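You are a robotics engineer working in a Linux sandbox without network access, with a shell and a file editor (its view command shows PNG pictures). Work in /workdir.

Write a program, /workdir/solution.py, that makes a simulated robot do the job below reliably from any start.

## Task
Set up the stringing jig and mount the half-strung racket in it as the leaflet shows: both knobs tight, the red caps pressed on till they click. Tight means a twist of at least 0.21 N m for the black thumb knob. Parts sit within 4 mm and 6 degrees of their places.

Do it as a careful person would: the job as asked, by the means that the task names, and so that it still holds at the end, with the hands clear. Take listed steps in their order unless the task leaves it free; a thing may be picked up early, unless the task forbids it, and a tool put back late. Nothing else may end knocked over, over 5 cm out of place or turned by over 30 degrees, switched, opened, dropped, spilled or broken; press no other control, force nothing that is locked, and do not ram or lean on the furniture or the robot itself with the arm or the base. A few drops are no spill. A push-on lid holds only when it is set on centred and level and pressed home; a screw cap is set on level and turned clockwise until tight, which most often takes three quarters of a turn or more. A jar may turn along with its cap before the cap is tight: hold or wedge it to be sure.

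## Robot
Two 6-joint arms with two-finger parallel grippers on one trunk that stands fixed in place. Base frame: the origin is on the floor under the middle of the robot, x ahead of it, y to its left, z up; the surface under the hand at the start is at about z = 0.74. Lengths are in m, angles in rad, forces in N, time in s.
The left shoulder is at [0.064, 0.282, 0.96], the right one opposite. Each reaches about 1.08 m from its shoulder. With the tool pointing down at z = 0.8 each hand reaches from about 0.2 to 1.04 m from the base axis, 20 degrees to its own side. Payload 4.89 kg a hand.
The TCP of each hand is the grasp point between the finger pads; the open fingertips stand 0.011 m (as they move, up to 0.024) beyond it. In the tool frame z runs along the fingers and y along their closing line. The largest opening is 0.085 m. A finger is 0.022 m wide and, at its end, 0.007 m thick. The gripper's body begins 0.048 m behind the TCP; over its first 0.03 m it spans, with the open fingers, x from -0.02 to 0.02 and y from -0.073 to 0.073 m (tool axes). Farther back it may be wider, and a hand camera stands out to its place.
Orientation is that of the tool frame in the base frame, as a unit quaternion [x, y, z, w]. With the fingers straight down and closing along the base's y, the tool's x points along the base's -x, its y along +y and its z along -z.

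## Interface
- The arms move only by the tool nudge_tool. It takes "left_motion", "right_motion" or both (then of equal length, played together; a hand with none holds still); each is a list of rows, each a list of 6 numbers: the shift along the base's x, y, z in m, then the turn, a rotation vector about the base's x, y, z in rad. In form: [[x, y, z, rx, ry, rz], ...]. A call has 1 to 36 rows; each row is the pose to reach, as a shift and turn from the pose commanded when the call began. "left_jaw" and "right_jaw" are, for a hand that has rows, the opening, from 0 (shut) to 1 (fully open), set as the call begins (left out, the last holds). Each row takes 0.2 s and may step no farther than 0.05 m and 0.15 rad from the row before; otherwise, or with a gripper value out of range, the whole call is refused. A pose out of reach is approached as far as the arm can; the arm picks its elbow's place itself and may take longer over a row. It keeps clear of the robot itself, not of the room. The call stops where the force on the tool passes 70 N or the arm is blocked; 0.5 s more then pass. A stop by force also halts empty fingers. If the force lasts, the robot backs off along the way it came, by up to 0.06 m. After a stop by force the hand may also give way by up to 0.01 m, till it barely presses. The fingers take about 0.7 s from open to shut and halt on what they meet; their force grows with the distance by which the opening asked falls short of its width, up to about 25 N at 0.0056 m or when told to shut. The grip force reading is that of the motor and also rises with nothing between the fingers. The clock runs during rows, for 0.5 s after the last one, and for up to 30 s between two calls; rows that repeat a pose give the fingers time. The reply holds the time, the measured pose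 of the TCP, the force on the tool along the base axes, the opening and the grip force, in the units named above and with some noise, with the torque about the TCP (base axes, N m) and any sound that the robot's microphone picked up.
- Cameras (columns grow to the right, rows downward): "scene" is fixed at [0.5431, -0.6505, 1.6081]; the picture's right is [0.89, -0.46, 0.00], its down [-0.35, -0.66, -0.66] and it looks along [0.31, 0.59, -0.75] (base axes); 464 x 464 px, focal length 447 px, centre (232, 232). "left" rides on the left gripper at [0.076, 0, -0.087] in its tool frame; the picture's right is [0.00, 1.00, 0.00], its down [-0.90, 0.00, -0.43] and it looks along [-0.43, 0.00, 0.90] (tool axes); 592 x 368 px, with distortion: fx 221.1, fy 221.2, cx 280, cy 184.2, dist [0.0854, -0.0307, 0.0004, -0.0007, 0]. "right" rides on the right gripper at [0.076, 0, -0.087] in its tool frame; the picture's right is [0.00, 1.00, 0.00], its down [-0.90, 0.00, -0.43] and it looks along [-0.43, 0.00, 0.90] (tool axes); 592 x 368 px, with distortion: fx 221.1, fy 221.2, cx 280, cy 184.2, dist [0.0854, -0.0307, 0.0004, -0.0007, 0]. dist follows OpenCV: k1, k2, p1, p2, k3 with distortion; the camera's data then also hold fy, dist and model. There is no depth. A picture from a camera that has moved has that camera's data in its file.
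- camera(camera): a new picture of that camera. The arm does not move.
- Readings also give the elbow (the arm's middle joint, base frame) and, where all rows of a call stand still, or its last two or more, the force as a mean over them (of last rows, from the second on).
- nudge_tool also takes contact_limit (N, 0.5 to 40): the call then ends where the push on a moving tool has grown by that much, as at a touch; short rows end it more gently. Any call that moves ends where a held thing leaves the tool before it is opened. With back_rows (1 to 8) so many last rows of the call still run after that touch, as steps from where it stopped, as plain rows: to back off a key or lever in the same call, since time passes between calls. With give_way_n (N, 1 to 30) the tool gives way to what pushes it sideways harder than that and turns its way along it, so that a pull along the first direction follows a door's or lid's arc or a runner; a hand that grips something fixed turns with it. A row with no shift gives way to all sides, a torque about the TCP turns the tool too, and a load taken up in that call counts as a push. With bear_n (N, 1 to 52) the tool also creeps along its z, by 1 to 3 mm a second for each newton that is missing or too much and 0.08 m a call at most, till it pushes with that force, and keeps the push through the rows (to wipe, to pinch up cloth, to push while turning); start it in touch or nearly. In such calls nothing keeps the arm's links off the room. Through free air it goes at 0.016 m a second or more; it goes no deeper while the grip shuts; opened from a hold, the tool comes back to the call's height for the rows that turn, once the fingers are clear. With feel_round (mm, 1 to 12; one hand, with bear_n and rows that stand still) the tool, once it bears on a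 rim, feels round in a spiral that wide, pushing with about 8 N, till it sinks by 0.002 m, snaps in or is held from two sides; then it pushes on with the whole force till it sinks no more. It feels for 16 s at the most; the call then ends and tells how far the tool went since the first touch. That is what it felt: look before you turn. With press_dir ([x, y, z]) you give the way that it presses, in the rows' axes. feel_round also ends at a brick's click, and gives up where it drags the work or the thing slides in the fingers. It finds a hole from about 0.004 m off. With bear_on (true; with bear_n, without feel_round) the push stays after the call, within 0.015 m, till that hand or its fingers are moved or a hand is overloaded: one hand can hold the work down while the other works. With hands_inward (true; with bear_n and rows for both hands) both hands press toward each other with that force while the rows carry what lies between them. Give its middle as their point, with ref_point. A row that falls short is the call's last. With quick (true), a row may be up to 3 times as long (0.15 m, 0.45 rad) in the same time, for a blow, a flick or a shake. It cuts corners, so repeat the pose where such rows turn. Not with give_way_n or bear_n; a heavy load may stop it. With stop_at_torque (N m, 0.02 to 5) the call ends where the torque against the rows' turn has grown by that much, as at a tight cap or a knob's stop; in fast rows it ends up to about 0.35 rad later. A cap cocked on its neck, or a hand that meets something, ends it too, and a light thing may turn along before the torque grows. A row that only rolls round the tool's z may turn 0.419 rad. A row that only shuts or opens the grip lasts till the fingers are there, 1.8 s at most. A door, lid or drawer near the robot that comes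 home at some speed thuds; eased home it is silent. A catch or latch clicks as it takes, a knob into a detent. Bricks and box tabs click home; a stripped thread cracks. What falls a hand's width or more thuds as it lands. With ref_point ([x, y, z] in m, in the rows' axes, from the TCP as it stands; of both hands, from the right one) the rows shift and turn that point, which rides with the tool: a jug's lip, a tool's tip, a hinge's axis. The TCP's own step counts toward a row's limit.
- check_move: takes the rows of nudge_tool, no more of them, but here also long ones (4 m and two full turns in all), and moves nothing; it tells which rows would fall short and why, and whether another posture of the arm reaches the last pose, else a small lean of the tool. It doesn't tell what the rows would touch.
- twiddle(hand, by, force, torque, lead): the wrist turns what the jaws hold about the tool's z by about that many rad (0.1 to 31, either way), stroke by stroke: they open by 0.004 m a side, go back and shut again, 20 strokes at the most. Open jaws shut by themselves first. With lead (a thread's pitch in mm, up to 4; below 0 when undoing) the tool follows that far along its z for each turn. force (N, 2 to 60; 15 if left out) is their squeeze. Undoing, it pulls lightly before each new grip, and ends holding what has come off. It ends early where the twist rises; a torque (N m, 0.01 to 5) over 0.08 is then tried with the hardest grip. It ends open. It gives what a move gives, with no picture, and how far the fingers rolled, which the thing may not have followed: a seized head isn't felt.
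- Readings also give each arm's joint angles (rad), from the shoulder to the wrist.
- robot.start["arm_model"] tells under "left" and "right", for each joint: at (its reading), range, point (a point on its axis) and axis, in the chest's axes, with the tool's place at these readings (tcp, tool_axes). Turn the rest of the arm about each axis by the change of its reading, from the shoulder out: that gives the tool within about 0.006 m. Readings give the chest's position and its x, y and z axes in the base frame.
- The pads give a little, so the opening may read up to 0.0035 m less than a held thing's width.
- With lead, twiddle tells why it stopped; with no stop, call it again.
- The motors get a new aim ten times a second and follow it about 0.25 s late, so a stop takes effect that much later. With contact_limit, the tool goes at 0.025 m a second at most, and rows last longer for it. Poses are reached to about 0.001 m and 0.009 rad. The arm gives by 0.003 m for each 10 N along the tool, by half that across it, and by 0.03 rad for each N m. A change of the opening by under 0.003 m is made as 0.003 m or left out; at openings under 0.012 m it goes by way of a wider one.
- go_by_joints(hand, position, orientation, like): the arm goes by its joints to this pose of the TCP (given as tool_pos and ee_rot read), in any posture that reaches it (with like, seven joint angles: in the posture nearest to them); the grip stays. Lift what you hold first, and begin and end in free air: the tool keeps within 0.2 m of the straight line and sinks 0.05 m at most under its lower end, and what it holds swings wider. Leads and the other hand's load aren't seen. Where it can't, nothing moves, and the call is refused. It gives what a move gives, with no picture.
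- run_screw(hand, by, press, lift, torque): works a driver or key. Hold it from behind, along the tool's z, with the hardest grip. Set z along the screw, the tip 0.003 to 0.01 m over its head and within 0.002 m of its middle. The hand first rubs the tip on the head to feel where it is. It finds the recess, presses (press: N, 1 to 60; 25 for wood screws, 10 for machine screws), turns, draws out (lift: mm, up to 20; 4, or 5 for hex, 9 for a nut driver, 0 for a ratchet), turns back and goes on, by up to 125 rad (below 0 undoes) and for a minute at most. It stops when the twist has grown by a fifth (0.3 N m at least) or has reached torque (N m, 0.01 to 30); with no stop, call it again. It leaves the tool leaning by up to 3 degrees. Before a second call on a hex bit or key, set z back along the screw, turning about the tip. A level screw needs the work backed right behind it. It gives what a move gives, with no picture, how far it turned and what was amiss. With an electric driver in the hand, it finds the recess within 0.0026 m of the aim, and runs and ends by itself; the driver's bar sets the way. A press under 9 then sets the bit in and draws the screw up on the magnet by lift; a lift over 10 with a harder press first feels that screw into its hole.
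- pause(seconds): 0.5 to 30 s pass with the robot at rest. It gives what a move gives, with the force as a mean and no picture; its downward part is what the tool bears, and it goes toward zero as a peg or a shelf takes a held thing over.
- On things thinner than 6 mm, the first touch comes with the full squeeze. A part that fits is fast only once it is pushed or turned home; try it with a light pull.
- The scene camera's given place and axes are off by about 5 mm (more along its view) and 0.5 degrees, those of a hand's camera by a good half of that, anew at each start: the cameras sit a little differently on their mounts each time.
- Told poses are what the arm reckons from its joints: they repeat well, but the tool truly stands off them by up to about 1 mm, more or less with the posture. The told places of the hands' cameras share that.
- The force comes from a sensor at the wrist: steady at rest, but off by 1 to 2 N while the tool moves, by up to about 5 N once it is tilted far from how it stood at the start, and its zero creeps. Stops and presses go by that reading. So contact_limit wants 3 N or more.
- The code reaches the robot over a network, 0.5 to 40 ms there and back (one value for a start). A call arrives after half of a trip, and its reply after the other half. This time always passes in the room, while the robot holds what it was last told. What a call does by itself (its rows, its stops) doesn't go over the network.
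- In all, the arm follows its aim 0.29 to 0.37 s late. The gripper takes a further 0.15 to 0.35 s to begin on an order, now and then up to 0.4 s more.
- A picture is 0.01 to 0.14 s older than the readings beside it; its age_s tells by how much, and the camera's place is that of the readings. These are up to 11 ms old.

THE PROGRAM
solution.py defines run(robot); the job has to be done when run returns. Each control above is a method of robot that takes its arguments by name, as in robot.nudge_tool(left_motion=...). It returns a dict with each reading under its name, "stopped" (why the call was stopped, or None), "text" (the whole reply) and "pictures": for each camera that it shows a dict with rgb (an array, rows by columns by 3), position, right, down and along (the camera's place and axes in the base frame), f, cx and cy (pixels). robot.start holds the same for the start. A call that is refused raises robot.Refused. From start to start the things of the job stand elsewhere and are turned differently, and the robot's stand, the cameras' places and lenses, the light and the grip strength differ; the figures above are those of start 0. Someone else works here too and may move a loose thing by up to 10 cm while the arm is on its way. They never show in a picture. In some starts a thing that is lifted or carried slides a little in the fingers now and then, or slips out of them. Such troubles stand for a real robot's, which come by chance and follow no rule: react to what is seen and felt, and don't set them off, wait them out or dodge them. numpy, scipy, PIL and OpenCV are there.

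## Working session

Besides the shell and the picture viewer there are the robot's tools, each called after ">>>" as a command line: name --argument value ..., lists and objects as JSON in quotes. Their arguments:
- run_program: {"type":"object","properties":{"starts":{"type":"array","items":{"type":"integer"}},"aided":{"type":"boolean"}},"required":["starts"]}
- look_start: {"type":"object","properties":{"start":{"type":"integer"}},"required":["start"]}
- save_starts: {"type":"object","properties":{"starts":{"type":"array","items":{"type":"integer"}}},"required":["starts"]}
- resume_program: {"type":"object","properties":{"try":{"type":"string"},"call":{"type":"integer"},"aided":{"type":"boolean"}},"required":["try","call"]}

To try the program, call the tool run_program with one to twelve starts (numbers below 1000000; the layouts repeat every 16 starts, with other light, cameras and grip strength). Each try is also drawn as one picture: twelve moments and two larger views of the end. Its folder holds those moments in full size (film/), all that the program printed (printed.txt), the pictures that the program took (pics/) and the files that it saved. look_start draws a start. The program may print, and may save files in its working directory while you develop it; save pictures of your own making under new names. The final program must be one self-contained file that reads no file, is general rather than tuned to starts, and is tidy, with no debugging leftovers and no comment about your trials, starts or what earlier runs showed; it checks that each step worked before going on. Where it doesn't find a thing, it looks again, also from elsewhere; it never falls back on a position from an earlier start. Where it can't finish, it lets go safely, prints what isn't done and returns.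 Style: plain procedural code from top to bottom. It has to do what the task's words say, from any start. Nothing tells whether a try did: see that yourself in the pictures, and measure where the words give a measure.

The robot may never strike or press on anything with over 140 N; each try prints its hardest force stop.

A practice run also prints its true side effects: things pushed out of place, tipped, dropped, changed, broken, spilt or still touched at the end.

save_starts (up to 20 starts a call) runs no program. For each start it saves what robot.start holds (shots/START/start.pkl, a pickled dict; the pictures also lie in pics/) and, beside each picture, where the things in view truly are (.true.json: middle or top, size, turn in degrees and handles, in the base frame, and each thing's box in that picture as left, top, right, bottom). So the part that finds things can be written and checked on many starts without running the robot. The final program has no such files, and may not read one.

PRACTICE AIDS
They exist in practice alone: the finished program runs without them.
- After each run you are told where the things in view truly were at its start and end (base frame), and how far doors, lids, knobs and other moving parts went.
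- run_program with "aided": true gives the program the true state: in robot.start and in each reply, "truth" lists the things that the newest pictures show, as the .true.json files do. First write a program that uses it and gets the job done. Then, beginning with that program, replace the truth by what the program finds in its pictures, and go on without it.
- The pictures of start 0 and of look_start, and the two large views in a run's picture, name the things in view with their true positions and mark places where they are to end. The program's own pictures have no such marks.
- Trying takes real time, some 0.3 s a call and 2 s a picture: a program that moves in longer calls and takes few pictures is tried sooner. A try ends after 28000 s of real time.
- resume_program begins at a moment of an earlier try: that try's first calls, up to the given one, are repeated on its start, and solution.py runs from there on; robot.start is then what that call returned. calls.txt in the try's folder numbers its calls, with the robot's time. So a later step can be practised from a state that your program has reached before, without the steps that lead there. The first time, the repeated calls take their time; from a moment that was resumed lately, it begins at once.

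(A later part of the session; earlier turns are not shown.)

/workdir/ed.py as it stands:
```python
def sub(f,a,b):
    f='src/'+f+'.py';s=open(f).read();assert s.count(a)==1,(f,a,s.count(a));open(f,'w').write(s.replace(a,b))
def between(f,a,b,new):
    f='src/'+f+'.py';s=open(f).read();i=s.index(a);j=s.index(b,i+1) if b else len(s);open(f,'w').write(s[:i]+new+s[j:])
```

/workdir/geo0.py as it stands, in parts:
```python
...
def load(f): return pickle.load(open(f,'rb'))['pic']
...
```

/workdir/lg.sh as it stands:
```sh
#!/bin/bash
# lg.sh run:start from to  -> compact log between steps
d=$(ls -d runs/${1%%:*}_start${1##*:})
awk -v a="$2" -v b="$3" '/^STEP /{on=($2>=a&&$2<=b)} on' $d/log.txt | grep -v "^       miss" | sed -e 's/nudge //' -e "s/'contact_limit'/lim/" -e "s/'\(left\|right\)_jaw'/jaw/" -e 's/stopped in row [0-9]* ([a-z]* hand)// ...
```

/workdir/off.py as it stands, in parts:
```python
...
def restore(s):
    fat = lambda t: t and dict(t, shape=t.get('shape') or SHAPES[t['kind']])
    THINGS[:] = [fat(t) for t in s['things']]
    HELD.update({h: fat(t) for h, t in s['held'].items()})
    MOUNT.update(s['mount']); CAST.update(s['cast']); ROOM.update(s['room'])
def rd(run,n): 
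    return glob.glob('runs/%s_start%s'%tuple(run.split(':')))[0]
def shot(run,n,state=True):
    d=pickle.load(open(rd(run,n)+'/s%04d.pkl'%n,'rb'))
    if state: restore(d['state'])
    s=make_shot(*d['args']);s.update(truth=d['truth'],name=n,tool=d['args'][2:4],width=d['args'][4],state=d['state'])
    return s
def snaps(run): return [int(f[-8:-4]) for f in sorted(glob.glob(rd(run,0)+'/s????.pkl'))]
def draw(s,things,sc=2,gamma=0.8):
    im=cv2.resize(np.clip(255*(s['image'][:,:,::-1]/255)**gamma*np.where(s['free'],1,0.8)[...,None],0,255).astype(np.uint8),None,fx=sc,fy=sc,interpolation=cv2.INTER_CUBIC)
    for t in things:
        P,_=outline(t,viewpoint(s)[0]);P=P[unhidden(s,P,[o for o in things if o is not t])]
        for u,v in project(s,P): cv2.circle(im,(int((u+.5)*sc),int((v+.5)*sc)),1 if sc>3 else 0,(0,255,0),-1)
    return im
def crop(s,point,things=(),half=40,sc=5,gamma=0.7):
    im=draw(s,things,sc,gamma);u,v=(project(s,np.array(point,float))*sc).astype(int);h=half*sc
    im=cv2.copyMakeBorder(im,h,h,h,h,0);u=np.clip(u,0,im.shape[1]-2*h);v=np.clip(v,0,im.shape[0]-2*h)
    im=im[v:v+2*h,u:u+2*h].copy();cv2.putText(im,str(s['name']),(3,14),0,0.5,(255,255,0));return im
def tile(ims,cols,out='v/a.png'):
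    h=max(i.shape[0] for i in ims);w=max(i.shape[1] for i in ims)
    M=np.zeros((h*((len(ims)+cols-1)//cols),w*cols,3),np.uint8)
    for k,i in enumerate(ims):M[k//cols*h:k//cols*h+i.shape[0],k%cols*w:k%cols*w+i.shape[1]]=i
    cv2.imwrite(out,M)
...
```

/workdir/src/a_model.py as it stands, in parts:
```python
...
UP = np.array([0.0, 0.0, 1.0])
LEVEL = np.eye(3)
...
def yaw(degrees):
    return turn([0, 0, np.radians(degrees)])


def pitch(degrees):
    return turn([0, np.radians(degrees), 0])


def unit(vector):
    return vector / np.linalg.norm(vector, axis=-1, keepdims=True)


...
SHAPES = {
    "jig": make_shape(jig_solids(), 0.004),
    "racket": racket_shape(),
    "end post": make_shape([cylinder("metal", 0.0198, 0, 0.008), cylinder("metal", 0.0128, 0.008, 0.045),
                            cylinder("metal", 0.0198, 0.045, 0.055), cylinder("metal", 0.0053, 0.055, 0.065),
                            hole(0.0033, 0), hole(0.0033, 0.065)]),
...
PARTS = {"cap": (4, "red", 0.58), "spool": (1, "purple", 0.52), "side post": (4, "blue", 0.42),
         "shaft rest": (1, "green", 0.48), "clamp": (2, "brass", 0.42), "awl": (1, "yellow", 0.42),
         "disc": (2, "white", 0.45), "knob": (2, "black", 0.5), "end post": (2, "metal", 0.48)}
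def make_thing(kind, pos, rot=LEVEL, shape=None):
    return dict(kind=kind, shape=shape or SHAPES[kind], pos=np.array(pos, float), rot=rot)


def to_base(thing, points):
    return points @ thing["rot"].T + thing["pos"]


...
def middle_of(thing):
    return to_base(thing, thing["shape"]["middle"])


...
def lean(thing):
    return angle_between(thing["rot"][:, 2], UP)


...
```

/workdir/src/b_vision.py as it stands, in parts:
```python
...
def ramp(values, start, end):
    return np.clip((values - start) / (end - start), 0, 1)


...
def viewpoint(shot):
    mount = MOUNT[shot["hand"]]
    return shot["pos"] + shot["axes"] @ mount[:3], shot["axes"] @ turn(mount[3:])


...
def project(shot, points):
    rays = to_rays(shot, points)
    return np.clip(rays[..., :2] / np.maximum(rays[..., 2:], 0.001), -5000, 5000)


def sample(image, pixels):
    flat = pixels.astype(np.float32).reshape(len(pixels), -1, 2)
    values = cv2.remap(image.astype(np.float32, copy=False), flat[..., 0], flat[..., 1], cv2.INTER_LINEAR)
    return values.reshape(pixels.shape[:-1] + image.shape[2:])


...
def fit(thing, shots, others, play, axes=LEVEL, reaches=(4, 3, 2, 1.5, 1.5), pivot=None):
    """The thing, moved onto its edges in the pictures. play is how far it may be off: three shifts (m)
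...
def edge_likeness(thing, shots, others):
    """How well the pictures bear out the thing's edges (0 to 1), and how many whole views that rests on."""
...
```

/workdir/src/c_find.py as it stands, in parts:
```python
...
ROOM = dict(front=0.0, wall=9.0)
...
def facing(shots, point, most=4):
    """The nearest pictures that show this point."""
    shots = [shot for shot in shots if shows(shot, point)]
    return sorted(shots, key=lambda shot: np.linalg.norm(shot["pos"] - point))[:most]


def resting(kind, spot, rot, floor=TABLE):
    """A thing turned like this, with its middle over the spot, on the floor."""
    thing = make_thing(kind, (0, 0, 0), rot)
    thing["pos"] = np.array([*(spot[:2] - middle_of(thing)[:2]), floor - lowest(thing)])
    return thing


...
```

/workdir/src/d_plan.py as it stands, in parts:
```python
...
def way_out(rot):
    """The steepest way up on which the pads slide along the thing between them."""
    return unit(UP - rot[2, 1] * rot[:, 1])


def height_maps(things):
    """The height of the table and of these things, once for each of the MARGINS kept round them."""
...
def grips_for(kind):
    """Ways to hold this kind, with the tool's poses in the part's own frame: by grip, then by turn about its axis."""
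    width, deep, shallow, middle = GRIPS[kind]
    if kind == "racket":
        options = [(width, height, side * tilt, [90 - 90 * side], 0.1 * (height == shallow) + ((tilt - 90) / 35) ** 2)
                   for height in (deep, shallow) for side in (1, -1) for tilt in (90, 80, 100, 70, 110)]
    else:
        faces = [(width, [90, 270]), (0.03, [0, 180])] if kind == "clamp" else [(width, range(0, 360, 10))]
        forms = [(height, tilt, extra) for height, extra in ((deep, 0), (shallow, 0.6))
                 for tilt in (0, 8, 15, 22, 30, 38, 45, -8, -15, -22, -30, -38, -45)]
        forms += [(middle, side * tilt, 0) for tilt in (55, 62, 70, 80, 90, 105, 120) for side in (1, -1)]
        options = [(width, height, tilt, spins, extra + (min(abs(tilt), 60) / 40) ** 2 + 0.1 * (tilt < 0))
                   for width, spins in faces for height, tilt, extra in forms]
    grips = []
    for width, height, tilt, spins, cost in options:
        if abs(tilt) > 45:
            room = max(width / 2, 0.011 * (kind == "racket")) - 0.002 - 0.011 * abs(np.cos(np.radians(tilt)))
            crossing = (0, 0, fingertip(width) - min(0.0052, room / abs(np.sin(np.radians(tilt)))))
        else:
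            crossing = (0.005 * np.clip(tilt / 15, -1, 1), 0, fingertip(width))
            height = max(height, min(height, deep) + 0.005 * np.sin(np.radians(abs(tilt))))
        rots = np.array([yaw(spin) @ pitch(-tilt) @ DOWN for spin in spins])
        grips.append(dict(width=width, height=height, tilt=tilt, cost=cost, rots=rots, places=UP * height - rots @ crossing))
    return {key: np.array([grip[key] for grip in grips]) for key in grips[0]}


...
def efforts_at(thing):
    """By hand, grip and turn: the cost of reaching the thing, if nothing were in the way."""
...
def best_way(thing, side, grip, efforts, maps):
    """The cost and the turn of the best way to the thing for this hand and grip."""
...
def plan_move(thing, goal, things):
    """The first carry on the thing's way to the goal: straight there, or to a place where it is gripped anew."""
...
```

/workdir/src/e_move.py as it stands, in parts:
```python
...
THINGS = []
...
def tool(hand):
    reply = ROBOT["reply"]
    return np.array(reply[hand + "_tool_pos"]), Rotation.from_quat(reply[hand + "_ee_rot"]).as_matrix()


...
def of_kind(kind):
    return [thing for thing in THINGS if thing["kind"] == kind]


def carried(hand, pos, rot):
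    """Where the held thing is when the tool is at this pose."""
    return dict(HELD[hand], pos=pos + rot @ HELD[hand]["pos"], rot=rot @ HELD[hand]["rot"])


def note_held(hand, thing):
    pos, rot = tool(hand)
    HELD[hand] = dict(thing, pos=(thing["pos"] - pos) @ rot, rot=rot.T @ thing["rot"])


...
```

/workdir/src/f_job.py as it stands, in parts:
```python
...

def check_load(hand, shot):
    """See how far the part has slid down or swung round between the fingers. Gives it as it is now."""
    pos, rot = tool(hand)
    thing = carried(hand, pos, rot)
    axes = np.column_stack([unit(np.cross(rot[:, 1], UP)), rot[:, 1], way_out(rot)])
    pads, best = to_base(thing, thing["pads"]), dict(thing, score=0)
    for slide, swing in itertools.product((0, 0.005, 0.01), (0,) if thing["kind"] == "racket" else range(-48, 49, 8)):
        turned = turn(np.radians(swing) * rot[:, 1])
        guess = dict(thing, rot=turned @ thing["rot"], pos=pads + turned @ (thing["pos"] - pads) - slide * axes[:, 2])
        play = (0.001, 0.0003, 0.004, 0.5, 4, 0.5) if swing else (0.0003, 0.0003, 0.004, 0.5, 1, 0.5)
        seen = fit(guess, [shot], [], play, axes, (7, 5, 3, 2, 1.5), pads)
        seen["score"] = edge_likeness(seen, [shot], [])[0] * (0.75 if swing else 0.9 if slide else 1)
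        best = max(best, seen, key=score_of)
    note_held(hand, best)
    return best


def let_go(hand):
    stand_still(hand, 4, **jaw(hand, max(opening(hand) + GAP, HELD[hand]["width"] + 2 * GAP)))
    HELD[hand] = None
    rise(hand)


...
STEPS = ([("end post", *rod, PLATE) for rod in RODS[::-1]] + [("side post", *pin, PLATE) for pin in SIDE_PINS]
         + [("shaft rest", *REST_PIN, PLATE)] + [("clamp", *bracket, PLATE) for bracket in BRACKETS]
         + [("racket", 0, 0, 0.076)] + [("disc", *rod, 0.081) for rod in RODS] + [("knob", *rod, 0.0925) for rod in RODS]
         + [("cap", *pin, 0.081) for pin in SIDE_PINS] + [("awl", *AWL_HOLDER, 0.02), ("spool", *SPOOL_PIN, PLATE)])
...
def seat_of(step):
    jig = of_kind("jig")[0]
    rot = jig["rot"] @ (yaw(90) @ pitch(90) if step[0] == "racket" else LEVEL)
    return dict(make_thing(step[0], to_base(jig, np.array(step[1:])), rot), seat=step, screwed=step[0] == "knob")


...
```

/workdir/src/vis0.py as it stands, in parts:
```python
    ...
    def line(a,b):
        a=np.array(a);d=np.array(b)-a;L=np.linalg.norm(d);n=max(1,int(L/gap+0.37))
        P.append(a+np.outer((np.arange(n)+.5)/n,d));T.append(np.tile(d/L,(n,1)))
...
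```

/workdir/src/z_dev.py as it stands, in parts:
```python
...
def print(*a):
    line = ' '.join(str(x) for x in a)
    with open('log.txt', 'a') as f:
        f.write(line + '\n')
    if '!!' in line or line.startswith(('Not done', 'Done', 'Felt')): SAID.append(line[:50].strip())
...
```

```bash
cd /workdir && ./lg.sh 012:39 12 12 150 | grep -v "snap" | head -90;  ./lg.sh 012:37 17 17 150 | head -24; ./lg.sh 012:33 17 17 150 | head -20
```

```text
STEP 12 ('knob', 0.0, -.111, .0925) after call 281, 1396s (moves 982, cam 136)
PICK knob at [.8845 .3639 .7597] lean 0 by left tilt 0 cost 1.6 to [.672 .156 .7393]
 #282 t613 l n13 {jaw: .471} -> [.8843 .3642 .8971] w.0400 F[ 0.2 -1.7 -0.6] 
 shown knob 0.87 views 1.0 lean 0.0 no truth near
 shown knob 0.77 views 0.9 lean 90.0 err [ 0.1 -0.1 -0.7] tilt 90.0/90
 shown awl 0.49 views 0.7 lean 0.0 err [-0.5 -0.2 -0. ] tilt 0.0/0
 #284 t615 l n5 -> [.885 .3644 .8104] w.0400 F[ 0.3 -0.4 1.1] 
 shown knob 0.75 views 1.0 lean 0.0 no truth near
 shown awl 0.34 views 0.4 lean 0.0 err [-0.5 -0.2 -0. ] tilt 0.0/0
 #286 t617 l n3 -> [.885 .3645 .8106] w.0400 F[ 0.1 -0.7 1. ] 
 #287 t620 l n9 {lim: 5} -> [.8838 .3641 .7793] w.0400 F[ 0.8 -0.2 0.7] 
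 #288 t622 l n4 {jaw: 0.0} -> [.8836 .3642 .7794] w.0316 F[ 0.6 -1. 1.3] 
 picked score 0.71 no truth near
 #289 t624 l n8 -> [.884 .3641 .8997] w.0316 F[ 1.2 -0.3 -0.1] 
 #290 t627 l n11 -> [.6709 .1559 .8991] w.0316 F[ 0.8 -1. -0.2] 
 load moved [ 0.1 -0. -1. ] mm [ 0. 0.2 -0. ] deg like 0.76 no truth near
 #292 t630 l n10 -> [.6717 .1566 .7786] w.0316 F[ 1.2 -0.1 0.4] 
 load moved [ 0. -0.1 -0. ] mm [ 0. 0.2 -0. ] deg like 0.83 no truth near
 #294 t633 l n4 -> [.6712 .1561 .7785] w.0316 F[ 1.2 -0.2 -0.3] 
 #295 t635 l n9 {lim: 3} -> [.671 .1563 .7716] w.0316 F[0.6 0.5 0.1] : TOUCH
 #296 t636 l n4 {jaw: .471} -> [.671 .1563 .7716] w.0404 F[ 0.3 0.4 -0.4] 
 #297 t638 l n8 -> [.6711 .1562 .8982] w.0404 F[ 0.7 -1.1 -0.7] 
 shown knob 0.81 views 1.0 lean 0.0 no truth near
 placed no truth near
PICK knob at [.6727 .1553 .7517] lean 0 by right tilt 0 cost 0.2 to ('knob', 0.0, -.111, .0925)
 #299 t645 l n11 -> [0.42 .3599 1.0599] w.0404 F[ 0.9 -1.3 0. ] 
 #300 t649 r n16 {jaw: .471} -> [.6718 .1552 .8976] w.0400 F[-0.1 0. 0.6] 
 shown knob 0.85 views 1.0 lean 0.0 no truth near
 #302 t651 r n6 -> [.6728 .1562 .8029] w.0400 F[ 0.3 -0.1 0.4] 
 shown knob 0.59 views 1.0 lean 0.0 no truth near
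 #304 t653 r n3 -> [.6719 .1565 .802 ] w.0400 F[ 0. -0.4 0.3] 
 #305 t655 r n8 {lim: 5} -> [.6719 .1562 .7717] w.0400 F[0. 0.3 0.8] 
 #306 t657 r n4 {jaw: 0.0} -> [.6719 .1563 .7717] w.0316 F[0. 0.2 0.8] 
 picked score 0.49 no truth near
 #307 t659 r n8 -> [.6715 .1559 .8997] w.0316 F[ 0.7 0. -1.1] 
 #308 t662 r n11 -> [ .8581 -.076 .8993] w.0316 F[ 0.2 0.4 -0.3] 
 load moved [ -5.6 0. -10.2] mm [ 0. -38.5 0. ] deg like 0.70 no truth near
 jig moved [-0.6 1.3] mm at [.8572 .036 0.74 ] yaw 0.04
 #310 t664 r n9 -> [ .859 -.0758 .8998] w.0316 F[ 0.2 -0.1 0.3] 
 | right hand out of reach, approached as far as the arm can: row 2 (row 2: joint 3 at its end (1 is at the shoulder); short by .003 m and .122 rad)
 #311 t666 r n4 -> [ .8566 -.0774 .9145] w.0316 F[ 0.1 1.3 -1.2] 
 | right hand out of reach, approached as far as the arm can: row 2 (row 2: joint 3 at its end (1 is at the shoulder); short by .016 m and 0.0 rad)
 #312 t666 r n9 -> [ .8557 -.0773 .9139] w.0316 F[ 0.2 0.1 -0.5] 
 | right hand out of reach, approached as far as the arm can: row 1 (row 1: joint 3 at its end (1 is at the shoulder); short by .003 m and 0.07 rad)
 #313 t667 r n11 -> [ .8477 -.0686 .9138] w.0316 F[ 0.3 0.3 -0.5] 
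 | right hand out of reach, approached as far as the arm can: row 1 (row 1: joint 3 at its end (1 is at the shoulder); short by .022 m and .052 rad)
 #314 t669 r n11 -> [ .8403 -.0613 .913 ] w.0316 F[-0.3 0.2 -0.8] 
 | right hand out of reach, approached as far as the arm can: row 1 (row 1: joint 3 at its end (1 is at the shoulder); short by .021 m and .052 rad)
 #315 t672 r n33 {lim: 4} -> [ .8399 -.0611 .8614] w.0316 F[-0.4 0.9 0.9] : TOUCH
 #316 t674 r n4 {jaw: .471} -> [ .8399 -.0611 .8614] w.0408 F[-0.3 0.8 -0.1] 
 #317 t675 r n4 -> [ .8404 -.0609 .9041] w.0408 F[ 0.2 0.4 -0.2] 
 | heard: thud, thud
!! HUNT knob [ .8399 -.0611 .8614]
 #318 t678 r n10 {jaw: 1.0} -> [ .7799 -.1213 0.92 ] w.0852 F[0.9 0.1 0.4] 
 #320 t682 r n15 {jaw: 1.0} -> [ .8895 -.1217 .9198] w.0852 F[-0.4 -0.1 0.1] 
 #322 t686 r n16 {jaw: 1.0} -> [ .8725 -.0066 .9188] w.0852 F[ 0.3 -0.7 -0.1] 
 #324 t690 r n14 {jaw: 1.0} -> [ 0.78 -.0016 .9198] w.0852 F[ 0.5 0. -0.1] 
 #326 t705 r n14 -> [ .4202 -.3597 1.0599] w.0852 F[0.9 0.5 0.3] 
 #327 t709 l n17 {jaw: 1.0} -> [.8187 .1381 .9197] w.0852 F[ 1.3 -0.6 -0.1] 
 #329 t713 l n13 {jaw: 1.0} -> [.8398 .0789 .9206] w.0852 F[ 1.4 -0.6 0. ] 
 #331 t717 l n15 {jaw: 1.0} -> [.8597 .1377 .9199] w.0852 F[ 0.7 -1.4 0.3] 
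 #333 t720 l n13 {jaw: 1.0} -> [.8697 .3285 .9201] w.0852 F[ 1.3 -1.5 0.1] 
 #335 t723 l n8 {jaw: 1.0} -> [.6893 .1484 .9194] w.0852 F[ 1. 0.4 -0.4] 
 #337 t725 l n7 {jaw: 1.0} -> [.6895 .3586 .9203] w.0852 F[ 0.3 -1. -0.6] 
 #339 t728 l n7 {jaw: 1.0} -> [.8508 .4954 .916 ] w.0852 F[0.4 0.3 0. ] 
 #341 t730 l n6 {jaw: 1.0} -> [.9967 .4927 .9129] w.0852 F[ 1.7 -0.7 -0.7] 
 #343 t732 l n6 {jaw: 1.0} -> [.9842 .328 .9133] w.0852 F[ 0.5 -0.5 0.2] 
 #345 t736 l n16 -> [.4199 .3601 1.0593] w.0852 F[ 0.4 -1.1 -0.5] 
 #346 t740 r n17 {jaw: 1.0} -> [ .8688 -.0718 0.92 ] w.0852 F[-0.4 -0.4 0.1] 
 #348 t744 r n12 {jaw: 1.0} -> [ .8398 -.0016 0.92 ] w.0852 F[-0.3 0.1 -0.3] 
 #350 t748 r n15 {jaw: 1.0} -> [ .8518 -.0584 .9189] w.0852 F[0.1 0.8 0.1] 
 #352 t752 r n13 {jaw: 1.0} -> [ .9113 -.2483 .919 ] w.0852 F[-0.1 0.6 -0.1] 
 #354 t754 r n7 {jaw: 1.0} -> [ .9198 -.4316 0.92 ] w.0852 F[-0.1 0.6 0.3] 
 #356 t756 r n6 {jaw: 1.0} -> [ .7795 -.4316 .9204] w.0852 F[0.6 0.8 1. ] 
 #358 t758 r n5 {jaw: 1.0} -> [ .6593 -.3915 .9202] w.0852 F[ 0.4 0. -0.1] 
 #360 t761 r n7 {jaw: 1.0} -> [ .6599 -.2119 .9199] w.0852 F[-0.5 0.2 0. ] 
 #362 t762 r n5 {jaw: 1.0} -> [ .7894 -.2215 .9198] w.0852 F[-0.1 0.1 0.1] 
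 after hunt {'knob': 1}
 !! NOT PLACED knob no truth near
PICK knob at [1.0211 .4619 .7553] lean 90 by left tilt 120 cost 7.1 to [.6598 .2233 .7553]
 #364 t796 r n12 -> [ 0.42 -.3601 1.0597] w.0852 F[ 0.4 0.8 -0.2] 
 #365 t800 l n17 {jaw: .471} -> [1.016 .4598 .9146] w.0404 F[ 1.1 -1.2 -0.1] 
 shown knob 0.82 views 1.0 lean 90.0 err [ 0.2 0.1 -0.7] tilt 90.0/90
 #367 t802 l n6 -> [1.0165 .4535 .8063] w.0404 F[ 1.3 -0.9 0.6] 
 shown knob 0.01 views 1.0 lean 90.0 no truth near
!! HUNT knob [1.0212 .4621 .7553]
 #369 t805 l n7 -> [1.0167 .4476 .9148] w.0408 F[ 1.4 -0.2 -1.1] 
 #370 t808 l n10 {jaw: 1.0} -> [.9412 .4023 .9193] w.0852 F[ 1.2 -0.9 -0.5] 
 #372 t812 l n15 {jaw: 1.0} -> [1.0162 .4022 .9123] w.0852 F[-0.2 -0.7 -0.3] 
 #374 t816 l n16 {jaw: 1.0} -> [1.0147 .4749 .9134] w.0852 F[ 0.8 -1.1 -0.1] 
STEP 17 ('cap', -.0921, -.0713, .081) after call 402, 2908s (moves 2443, cam 183)
PICK cap at [.8798 .6156 .751 ] lean 20 by left tilt 45 cost 2.1 to ('cap', -.0921, -.0713, .081)
 #403 t1191 r n4 -> [.7644 .1603 .9211] w.0380 F[ 0.9 -0.8 -0.4] 
 #404 t1195 r n17 -> [ .4197 -.3596 1.0591] w.0380 F[ 0.4 -0.2 0.3] 
 #405 t1198 l n14 {jaw: 1.0} -> [.8567 .576 .913 ] w.0852 F[0.4 1. 0. ] 
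 #406 snap left
 #407 t1202 l n15 {jaw: .447} -> [.8793 .6106 .9125] w.0380 F[-0.5 -0.4 -0.5] 
 #408 snap left
 shown cap 0.80 views 1.0 lean 28.1 
 !! NOT PICKED cap score 0.73 
PICK cap at [.8773 .6152 .7537] lean 28 by left tilt 55 cost 2.9 to ('cap', -.0921, -.0713, .081)
 #409 t1208 l n16 {jaw: 1.0} -> [.8545 .5743 .9125] w.0852 F[ 0.7 0.8 -0.4] 
 #410 snap left
 #411 t1212 l n15 {jaw: .447} -> [.8748 .6101 .913 ] w.0376 F[ 0.3 -0.4 -0.5] 
 #412 snap left
 shown cap 0.86 views 1.0 lean 27.2 
 #413 t1214 l n6 -> [.8722 .6099 .8051] w.0376 F[ 0.6 -0.1 0.3] 
 #414 snap left
 shown cap 0.76 views 1.0 lean 25.9 
 #415 t1216 l n3 -> [.8736 .6095 .8053] w.0376 F[0.4 0.1 0. ] 
 #416 t1218 l n9 {lim: 5} -> [.8746 .6091 .7743] w.0376 F[0.3 0.2 0.1] 
 #417 t1220 l n4 {jaw: 0.0} -> [.8742 .6083 .7748] w.0296 F[0. 0.2 0.4] 
 picked score 0.70 
 #418 t1223 l n9 -> [.8745 .6082 .9129] w.0296 F[ 0.2 0.3 -0.9] 
STEP 17 ('cap', -.0921, -.0713, .081) after call 399, 2784s (moves 2333, cam 186)
PICK cap at [.8599 .538 .7571] lean 0 by left tilt 22 cost 0.7 to ('cap', -.0921, -.0713, .081)
 #400 t1137 l n4 -> [.7647 .1107 .9285] w.0388 F[-0.6 0.4 -0.5] 
 #401 t1142 l n22 {jaw: .447} -> [0.86 .5332 .9107] w.0388 F[ 0.3 0.6 -0.1] 
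 #402 snap left
 shown cap 0.95 views 1.0 lean 0.0 
 #403 t1145 l n6 -> [.8595 .5341 .8106] w.0388 F[0.1 1. 0.1] 
 #404 snap left
 shown cap 0.71 views 1.0 lean 0.0 
 #405 t1146 l n3 -> [.8594 .5333 .8109] w.0388 F[0.4 0.8 0. ] 
 #406 t1149 l n9 {lim: 5} -> [.8598 .5339 .7804] w.0388 F[0.2 0.7 0.2] 
 #407 t1151 l n4 {jaw: 0.0} -> [.8598 .534 .7805] w.0300 F[0.2 0.8 0.5] 
 picked score 0.78 
 #408 t1153 l n9 -> [.8599 .5341 .8939] w.0000 F[ 0.1 0.9 -0.2] : the held thing left the tool
 #409 t1155 l n4 {jaw: .447} -> [0.86 .5342 .8941] w.0380 F[-0.2 0.9 -0.1] 
 #410 t1156 l n4 -> [.8596 .534 .9239] w.0380 F[ 0.1 0.9 -0.7] 
!! HUNT cap [.8599 .5341 .8939]
 #411 t1161 l n18 {jaw: 1.0} -> [.7932 .4767 .9199] w.0853 F[ 0. 0.9 -0.1] 
 #412 t1162 l n5 {jaw: 1.0} -> [.7828 .4682 .9188] w.0853 F[-0.4 0.5 -0.1] 
 #413 snap left
```

```bash
cd /workdir && cat > t10.py <<'E'
from off import *
r='012:39'
ims=[]
for n in (366,368,373,375):
    s=shot(r,n); ims.append(draw(s,[t for t in of_kind('knob')],1.3) if 0 else cv2.resize(draw(s,of_kind('knob'),2),None,fx=.65,fy=.65,interpolation=cv2.INTER_AREA))
    print(n,[(x['centre'],x['tilt']) for x in s['truth'] if x['name'].startswith('black')])
tile(ims,2)
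E
python t10.py; ./lg.sh 012:39 12 12 150 | sed -n 135,160p; ls runs/012_start39 | grep -v pkl
```

```text
366 [([1.021, 0.462, 0.756], 90)]
368 [([1.107, 0.456, 0.756], 90)]
373 [([1.107, 0.456, 0.756], 90)]
375 [([1.107, 0.456, 0.756], 90)]
 #385 snap left
 #386 t854 l n8 {jaw: 1.0} -> [.6527 .1409 .9199] w.0852 F[ 1.1 -0.6 -0.6] 
 #387 snap left
 #388 t857 l n7 {jaw: 1.0} -> [.6518 .3514 .9201] w.0852 F[ 0.6 -0.8 0.4] 
 #389 snap left
 #390 t859 l n7 {jaw: 1.0} -> [.8036 .4971 .9163] w.0852 F[ 1.2 0.1 -0.4] 
 #391 snap left
 #392 t861 l n6 {jaw: 1.0} -> [.9595 .4844 .9123] w.0852 F[0. 0. 0.3] 
 #393 snap left
 #394 t864 l n6 {jaw: 1.0} -> [.965 .3213 .9168] w.0852 F[ 1.1 -1. 0.1] 
 #395 snap left
 #396 t868 l n15 -> [0.42 .3603 1.0601] w.0852 F[ 1. -0.3 0. ] 
 #397 t872 r n17 {jaw: 1.0} -> [ .832 -.0792 .9201] w.0852 F[-0.7 0.4 -0.4] 
 #398 snap right
 #399 t875 r n12 {jaw: 1.0} -> [ .8026 -.0092 .9203] w.0852 F[-0.2 0. 0.2] 
 #400 snap right
 #401 t879 r n15 {jaw: 1.0} -> [ .8328 -.0591 .9202] w.0852 F[-0.5 1.2 0. ] 
 #402 snap right
 #403 t883 r n13 {jaw: 1.0} -> [ .8921 -.249 .9194] w.0852 F[-0.1 0.8 0.1] 
 #404 snap right
 #405 t885 r n7 {jaw: 1.0} -> [ .8823 -.439 .9206] w.0852 F[-0.2 0.6 -0.1] 
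 #406 snap right
 #407 t887 r n6 {jaw: 1.0} -> [ .7423 -.4387 .9199] w.0852 F[ 0. 0. -0.6] 
 #408 snap right
 #409 t889 r n5 {jaw: 1.0} -> [ .6221 -.3993 .9199] w.0852 F[-0.1 0.1 0.2] 
 #410 snap right
calls.txt
film
film.png
log.txt
pics
printed.txt
solution.py
```

View /workdir/v/a.png

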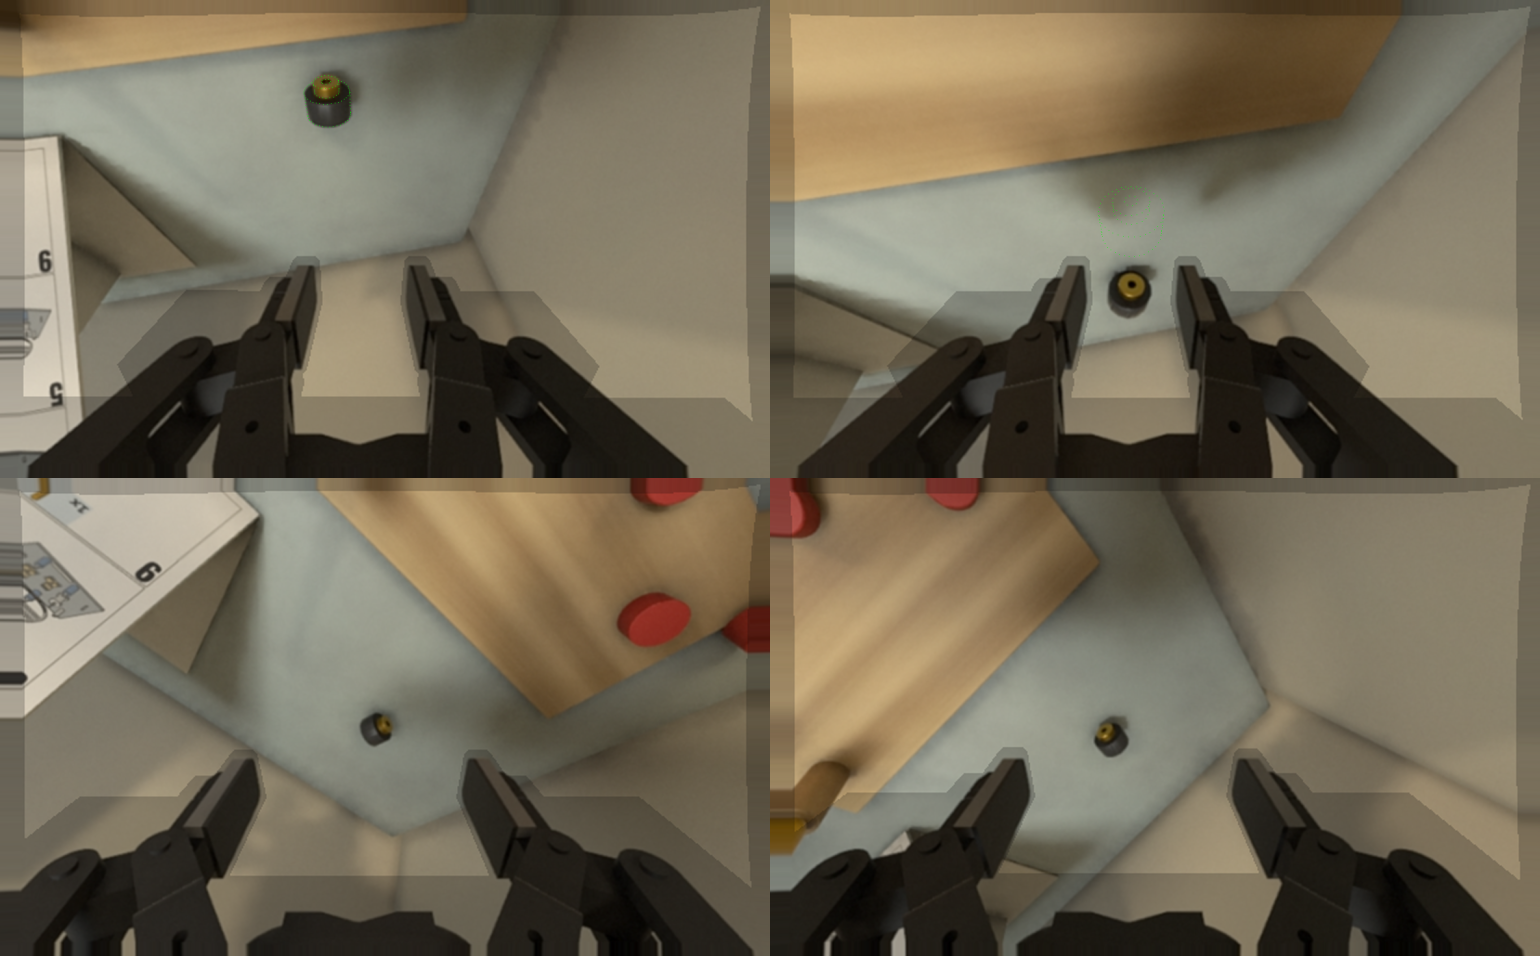

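```bash
cd /workdir && python - <<'E'
from ed import *
between('f_job','def check_load','def let_go','''def check_load(hand, shot):
    """See how far the part has slid down between the fingers. Gives it as it is now."""
    pos, rot = tool(hand)
    thing = carried(hand, pos, rot)
    axes = np.column_stack([unit(np.cross(rot[:, 1], UP)), rot[:, 1], way_out(rot)])
    best = dict(thing, score=0)
    for slide in (0,) if thing["kind"] == "racket" else (0, 0.005, 0.01):
        guess = dict(thing, pos=thing["pos"] - slide * axes[:, 2])
        seen = fit(guess, [shot], [], (0.0003, 0.0003, 0.004, 0.5, 1, 0.5), axes, (7, 5, 3, 2, 1.5),
                   to_base(thing, thing["pads"]))
        seen["score"] = edge_likeness(seen, [shot], [])[0] * (0.9 if slide else 1)
        best = max(best, seen, key=score_of)
    note_held(hand, best)
    return best


''')
sub('d_plan','(55, 62, 70, 80, 90, 105, 120)','(55, 62, 70, 80, 90, 105, 120, 132, 144)')
E
cat > t16.py <<'E'
from off import *
s=shot('012:39',375)
base=[t for t in THINGS if t['kind']!='knob']
for kind,lie in (('knob',1),('knob',0),('disc',0),('cap',1)):
  for x,y in ((1.05,0.45),(1.08,0.45),(1.11,0.456),(1.13,0.456)):
    out=[]
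    for way in (range(0,360,30) if lie else [0]):
        t=dict(resting(kind,np.array([x,y]),yaw(way)@pitch(90) if lie else LEVEL),square=True)
        THINGS[:]=base+[t]
        step=[st for st in STEPS if st[0]==kind][1]
        p=plan_move(t,seat_of(step),THINGS)
        out.append('%.1f/%s'%(p['cost'],grips_for(kind)['tilt'][p['grip']] if 'grip' in p else ''))
    print(kind,lie,x,' '.join(out),flush=True)
E
time python t16.py
```

```text
knob 1 1.05 6.9/120 6.9/120 7.3/120 inf/ inf/ inf/ 4.3/-55 3.2/38 4.5/55 7.8/90 inf/ inf/
knob 1 1.08 7.2/120 7.2/120 inf/ inf/ inf/ inf/ 4.4/-55 3.2/38 inf/ inf/ inf/ inf/
knob 1 1.11 inf/ inf/ inf/ inf/ inf/ inf/ inf/ 3.8/38 inf/ inf/ inf/ inf/
knob 1 1.13 inf/ inf/ inf/ inf/ inf/ inf/ inf/ inf/ inf/ inf/ inf/ inf/
knob 0 1.05 2.1/22
knob 0 1.08 2.5/30
knob 0 1.11 3.1/38
knob 0 1.13 inf/
disc 0 1.05 inf/
disc 0 1.08 inf/
disc 0 1.11 inf/
disc 0 1.13 inf/
cap 1 1.05 5.9/120 5.9/120 6.2/120 inf/ inf/ inf/ 4.3/62 2.1/38 4.4/62 6.6/90 inf/ inf/
cap 1 1.08 6.2/120 6.2/120 inf/ inf/ inf/ inf/ 4.5/62 2.1/38 inf/ inf/ inf/ inf/
cap 1 1.11 inf/ inf/ inf/ inf/ inf/ inf/ inf/ 2.7/38 inf/ inf/ inf/ inf/
cap 1 1.13 inf/ inf/ inf/ inf/ inf/ inf/ inf/ inf/ inf/ inf/ inf/ inf/
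real	5m18.899s
user	5m15.884s
sys	0m2.848s
```

```bash
cd /workdir && cat > t16.py <<'E'
from off import *
s=shot('012:39',375)
base=[t for t in THINGS if t['kind']!='knob']
print([(t['kind'],t['pos'].round(3)) for t in base if 'seat' not in t],ROOM)
maps=height_maps(base); maps0=height_maps([t for t in base if t['kind'] not in PARTS and t['kind']!='awl stand' or 'seat' in t])
for kind,lie in (('knob',1),('knob',0),('disc',0)):
  g=grips_for(kind)
  for x,y in ((1.05,0.45),(1.08,0.45),(1.11,0.456),(1.13,0.456)):
    out=[]
    for way in (range(0,360,30) if lie else [0]):
        t=dict(resting(kind,np.array([x,y]),yaw(way)@pitch(90) if lie else LEVEL),square=True)
        e=efforts_at(t)
        ok=np.where(np.isfinite(e[0].min(1)))[0]
        c=[sum(np.isfinite(best_way(t,0,k,e,m)[0]) for k in ok) for m in (maps,maps0)]
        out.append('%d/%d/%d'%(len(ok),*c))
    print(kind,lie,x,' '.join(out),flush=True)
E
time python t16.py
```

```text
[('jig', array([0.857, 0.036, 0.74 ])), ('leaflet', array([1.024, 0.063, 0.74 ])), ('board', array([ 0.712, -0.292,  0.74 ])), ('board', array([0.912, 0.414, 0.74 ])), ('cloth', array([ 0.786, -0.622,  0.74 ])), ('cap', array([0.859, 0.442, 0.748])), ('cap', array([0.898, 0.513, 0.748])), ('spool', array([0.873, 0.304, 0.748])), ('cap', array([ 0.65 , -0.378,  0.748])), ('cap', array([0.858, 0.561, 0.744])), ('awl', array([0.955, 0.305, 0.752])), ('awl stand', array([0.955, 0.305, 0.748]))] {'front': np.float64(0.5840000000000001), 'wall': np.float64(0.6280000000000012)}
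knob 1 1.05 6/2/2 6/5/5 8/2/2 2/0/0 2/0/0 6/0/0 26/5/5 28/12/12 20/3/4 4/2/2 0/0/0 4/0/0
knob 1 1.08 6/2/2 6/5/5 4/0/0 0/0/0 0/0/0 4/0/0 24/4/4 24/10/10 14/0/0 0/0/0 0/0/0 2/0/0
knob 1 1.11 4/0/0 4/0/0 0/0/0 0/0/0 0/0/0 0/0/0 21/0/0 18/4/4 0/0/0 0/0/0 0/0/0 0/0/0
knob 1 1.13 0/0/0 0/0/0 0/0/0 0/0/0 0/0/0 0/0/0 16/0/0 8/0/0 0/0/0 0/0/0 0/0/0 0/0/0
knob 0 1.05 21/15/15
knob 0 1.08 16/11/11
knob 0 1.11 7/4/4
knob 0 1.13 2/0/0
disc 0 1.05 21/12/12
disc 0 1.08 16/8/8
disc 0 1.11 7/0/0
disc 0 1.13 2/0/0
real	0m5.383s
user	0m4.991s
sys	0m0.334s
```

```bash
cd /workdir && cat > t17.py <<'E'
from off import *
import copy
data={}
for r in ['012:32','012:33','012:37','012:38','012:39']+['010:%d'%k for k in (16,20,22,23,24,25,26,27,28,29,30,31)]:
    cp=pickle.load(open(rd(r,0)+'/cp00.pkl','rb'))
    shots=[];tr=None
    for n in snaps(r):
        if n>cp['calls']: break
        s=shot(r,n,False)
        c=[x for x in s['truth'] or [] if x['name'].startswith('half')]
        if c: tr=c[0]
        shots.append(s)
    restore(cp)
    rk=of_kind('racket')[0]
    print(r,tr['centre'],tr.get('turn'),tr.get('size'),(middle_of(rk)-tr['centre'])@rk['rot']*1000,np.degrees(np.arctan2(rk['rot'][1,2],rk['rot'][0,2])).round(2),lean(rk).round(2))
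    data[r]=dict(cp=copy.deepcopy(cp),tr=tr,n=[s['name'] for s in shots])
pickle.dump(data,open('v/rk.pkl','wb'))
print(tr, SHAPES['racket']['middle'])
E
python t17.py
```

```text
012:32 [0.685, 0.19, 0.751] None [0.2, 0.67, 0.032] [ 0.8353 -1.1671  1.2763] 83.09 91.23
012:33 [0.685, 0.19, 0.751] None [0.2, 0.67, 0.032] [ 1.4842 -0.9157 -0.4671] 82.9 90.96
012:37 [0.685, 0.24, 0.751] None [0.2, 0.67, 0.032] [2.0931 0.8441 0.9773] 82.95 91.02
012:38 [0.685, 0.19, 0.751] None [0.2, 0.67, 0.032] [ 1.3801 -0.0919  2.8958] 82.82 91.25
012:39 [0.685, 0.19, 0.751] None [0.2, 0.67, 0.032] [ 0.6074 -0.0974 -0.119 ] 82.81 91.13
010:16 [0.685, 0.19, 0.751] None [0.2, 0.67, 0.032] [1.8538 0.8517 0.9256] 83.1 91.13
010:20 [0.685, 0.24, 0.751] None [0.2, 0.67, 0.032] [1.8844 0.5628 0.6017] 82.83 91.01
010:22 [0.685, 0.19, 0.751] None [0.2, 0.67, 0.032] [1.3403 0.8713 0.5576] 83.06 91.26
010:23 [0.685, 0.19, 0.751] None [0.2, 0.67, 0.032] [1.5244 0.1529 1.4964] 82.81 91.06
010:24 [0.685, 0.19, 0.751] None [0.2, 0.67, 0.032] [ 1.6726 -0.3216  4.1847] 82.84 91.08
010:25 [0.685, 0.19, 0.751] None [0.2, 0.67, 0.032] [ 0.9798  0.6697 -1.0757] 83.02 90.91
010:26 [0.685, 0.19, 0.751] None [0.2, 0.67, 0.032] [ 0.8765  1.136  -0.2588] 83.05 91.04
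010:27 [0.685, 0.19, 0.751] None [0.2, 0.67, 0.032] [ 0.4862 -0.7526  2.6235] 83.01 91.21
010:28 [0.685, 0.24, 0.751] None [0.2, 0.67, 0.032] [ 1.2778 -0.3339 -0.6296] 82.95 91.06
010:29 [0.685, 0.29, 0.751] None [0.2, 0.67, 0.032] [ 0.9887 -0.4627  3.1295] 82.93 91.33
010:30 [0.685, 0.14, 0.751] None [0.2, 0.67, 0.032] [ 1.1876  0.4303 -1.4923] 82.88 90.98
010:31 [0.685, 0.19, 0.751] None [0.2, 0.67, 0.032] [ 1.8437  1.0421 -1.0845] 82.97 91.04
{'name': 'half-strung racket', 'centre': [0.685, 0.19, 0.751], 'size': [0.2, 0.67, 0.032], 'yaw': -7.0, 'tilt': 1, 'foot_top_z': [0.729, 0.772]} [ 0.      0.     -0.2065]
```

```bash
cd /workdir && cat > t10.py <<'E'
from off import *
D=pickle.load(open('v/rk.pkl','rb'))
r='012:32';d=D[r]
shots=[shot(r,n,False) for n in d['n']];restore(d['cp'])
rot=yaw(83)@pitch(90.95)
rk=make_thing('racket',np.array([0.685,0.19,0.751])+0.2065*rot[:,2],rot)
ims=[]
for z in (-0.53,-0.35,-0.12,0.12):
    p=to_base(rk,np.array([0,0,z]))
    for s in facing(shots,p,2): ims.append(crop(s,p,[rk],48,4))
tile(ims,4)
E
python t10.py
```

```text
(no output)
```

View /workdir/v/a.png

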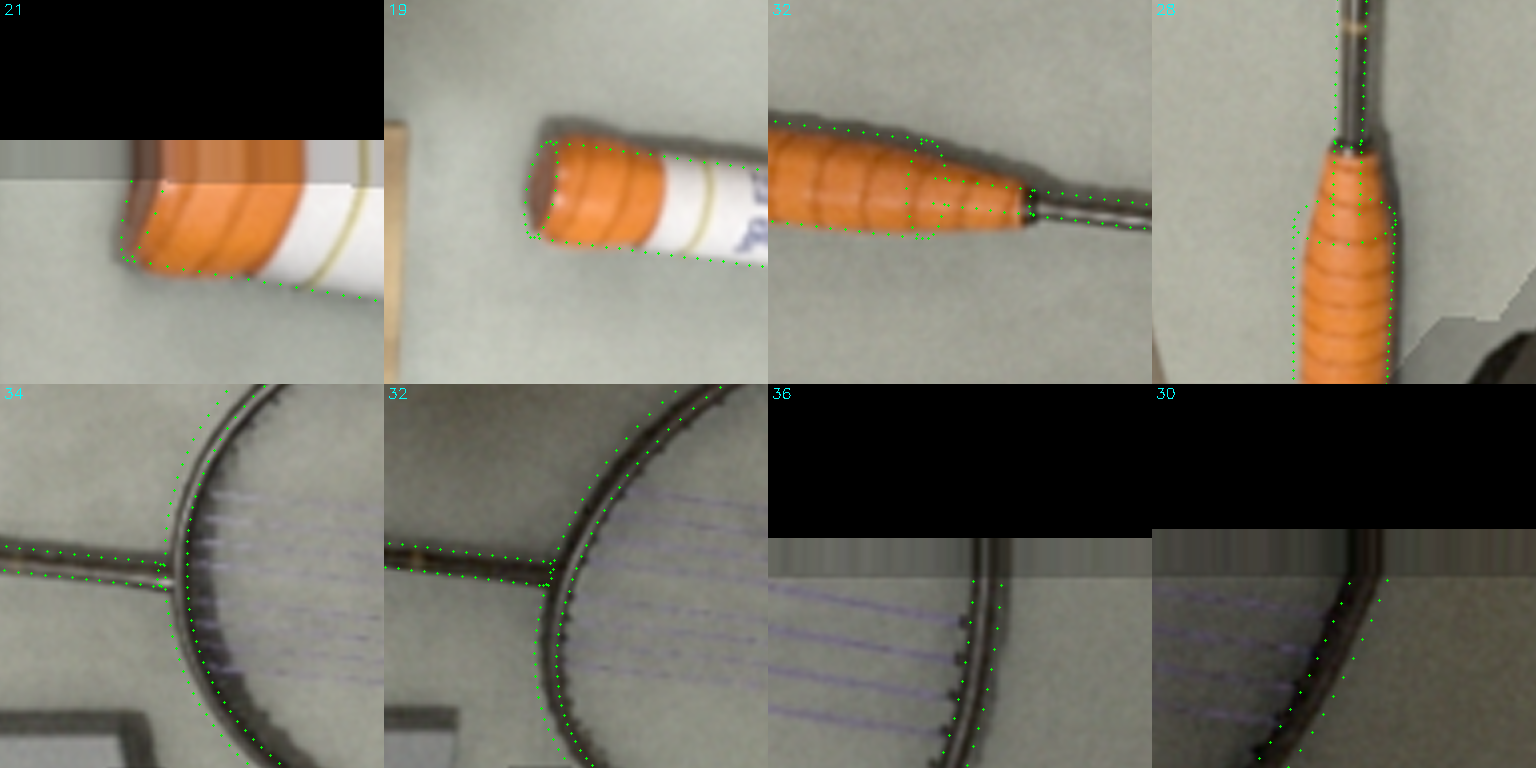

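```bash
cd /workdir && cat > t18.py <<'E'
from off import *
D=pickle.load(open('v/rk.pkl','rb'))
Z,Y=np.meshgrid(np.arange(-0.56,0.145,0.0005),np.arange(-0.11,0.1101,0.0005))
X=np.where(Z<-0.33,-np.sqrt(np.maximum(np.interp(Z,[-0.38,-0.33],[0.0135,0.007])**2-Y**2,0)),0)
P=np.stack([X,Y,Z],-1)
tot=np.zeros(Z.shape+(3,));cnt=np.zeros(Z.shape)+1e-6
for r,d in D.items():
    shots=[shot(r,n,False) for n in d['n']];restore(d['cp'])
    rot=yaw(83)@pitch(90.95)
    rk=make_thing('racket',np.array(d['tr']['centre'])+0.2065*rot[:,2],rot)
    W=to_base(rk,P)
    for s in shots:
        eye=viewpoint(s)[0]
        if abs(eye[0]-0.69)>0.25 or eye[1]<-0.3 or eye[2]>1.1: continue
        px=project(s,W);w=sample(s['free'],px)*ramp(-unit(W-eye)[...,2],0.8,0.97)
        tot+=sample(s['image']/np.median(s['image']),px)*w[...,None];cnt+=w
im=tot/cnt[...,None]
np.save('v/rkim.npy',im)
o=np.clip(im*170,0,255).astype(np.uint8)[...,::-1].copy()
for z in np.arange(-0.55,0.14,0.05): cv2.putText(o,'%.2f'%z,(int((z+0.56)*2000),20),0,0.4,(0,255,0));cv2.line(o,(int((z+0.56)*2000),20),(int((z+0.56)*2000),40),(0,255,0))
for p in SHAPES['racket']['frame']: cv2.circle(o,(int((p[2]+0.56)*2000+.5),int((p[1]+0.11)*2000+.5)),1,(0,255,0),-1)
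cv2.imwrite('v/a.png',o)
E
python t18.py
```

```text
(no output)
```

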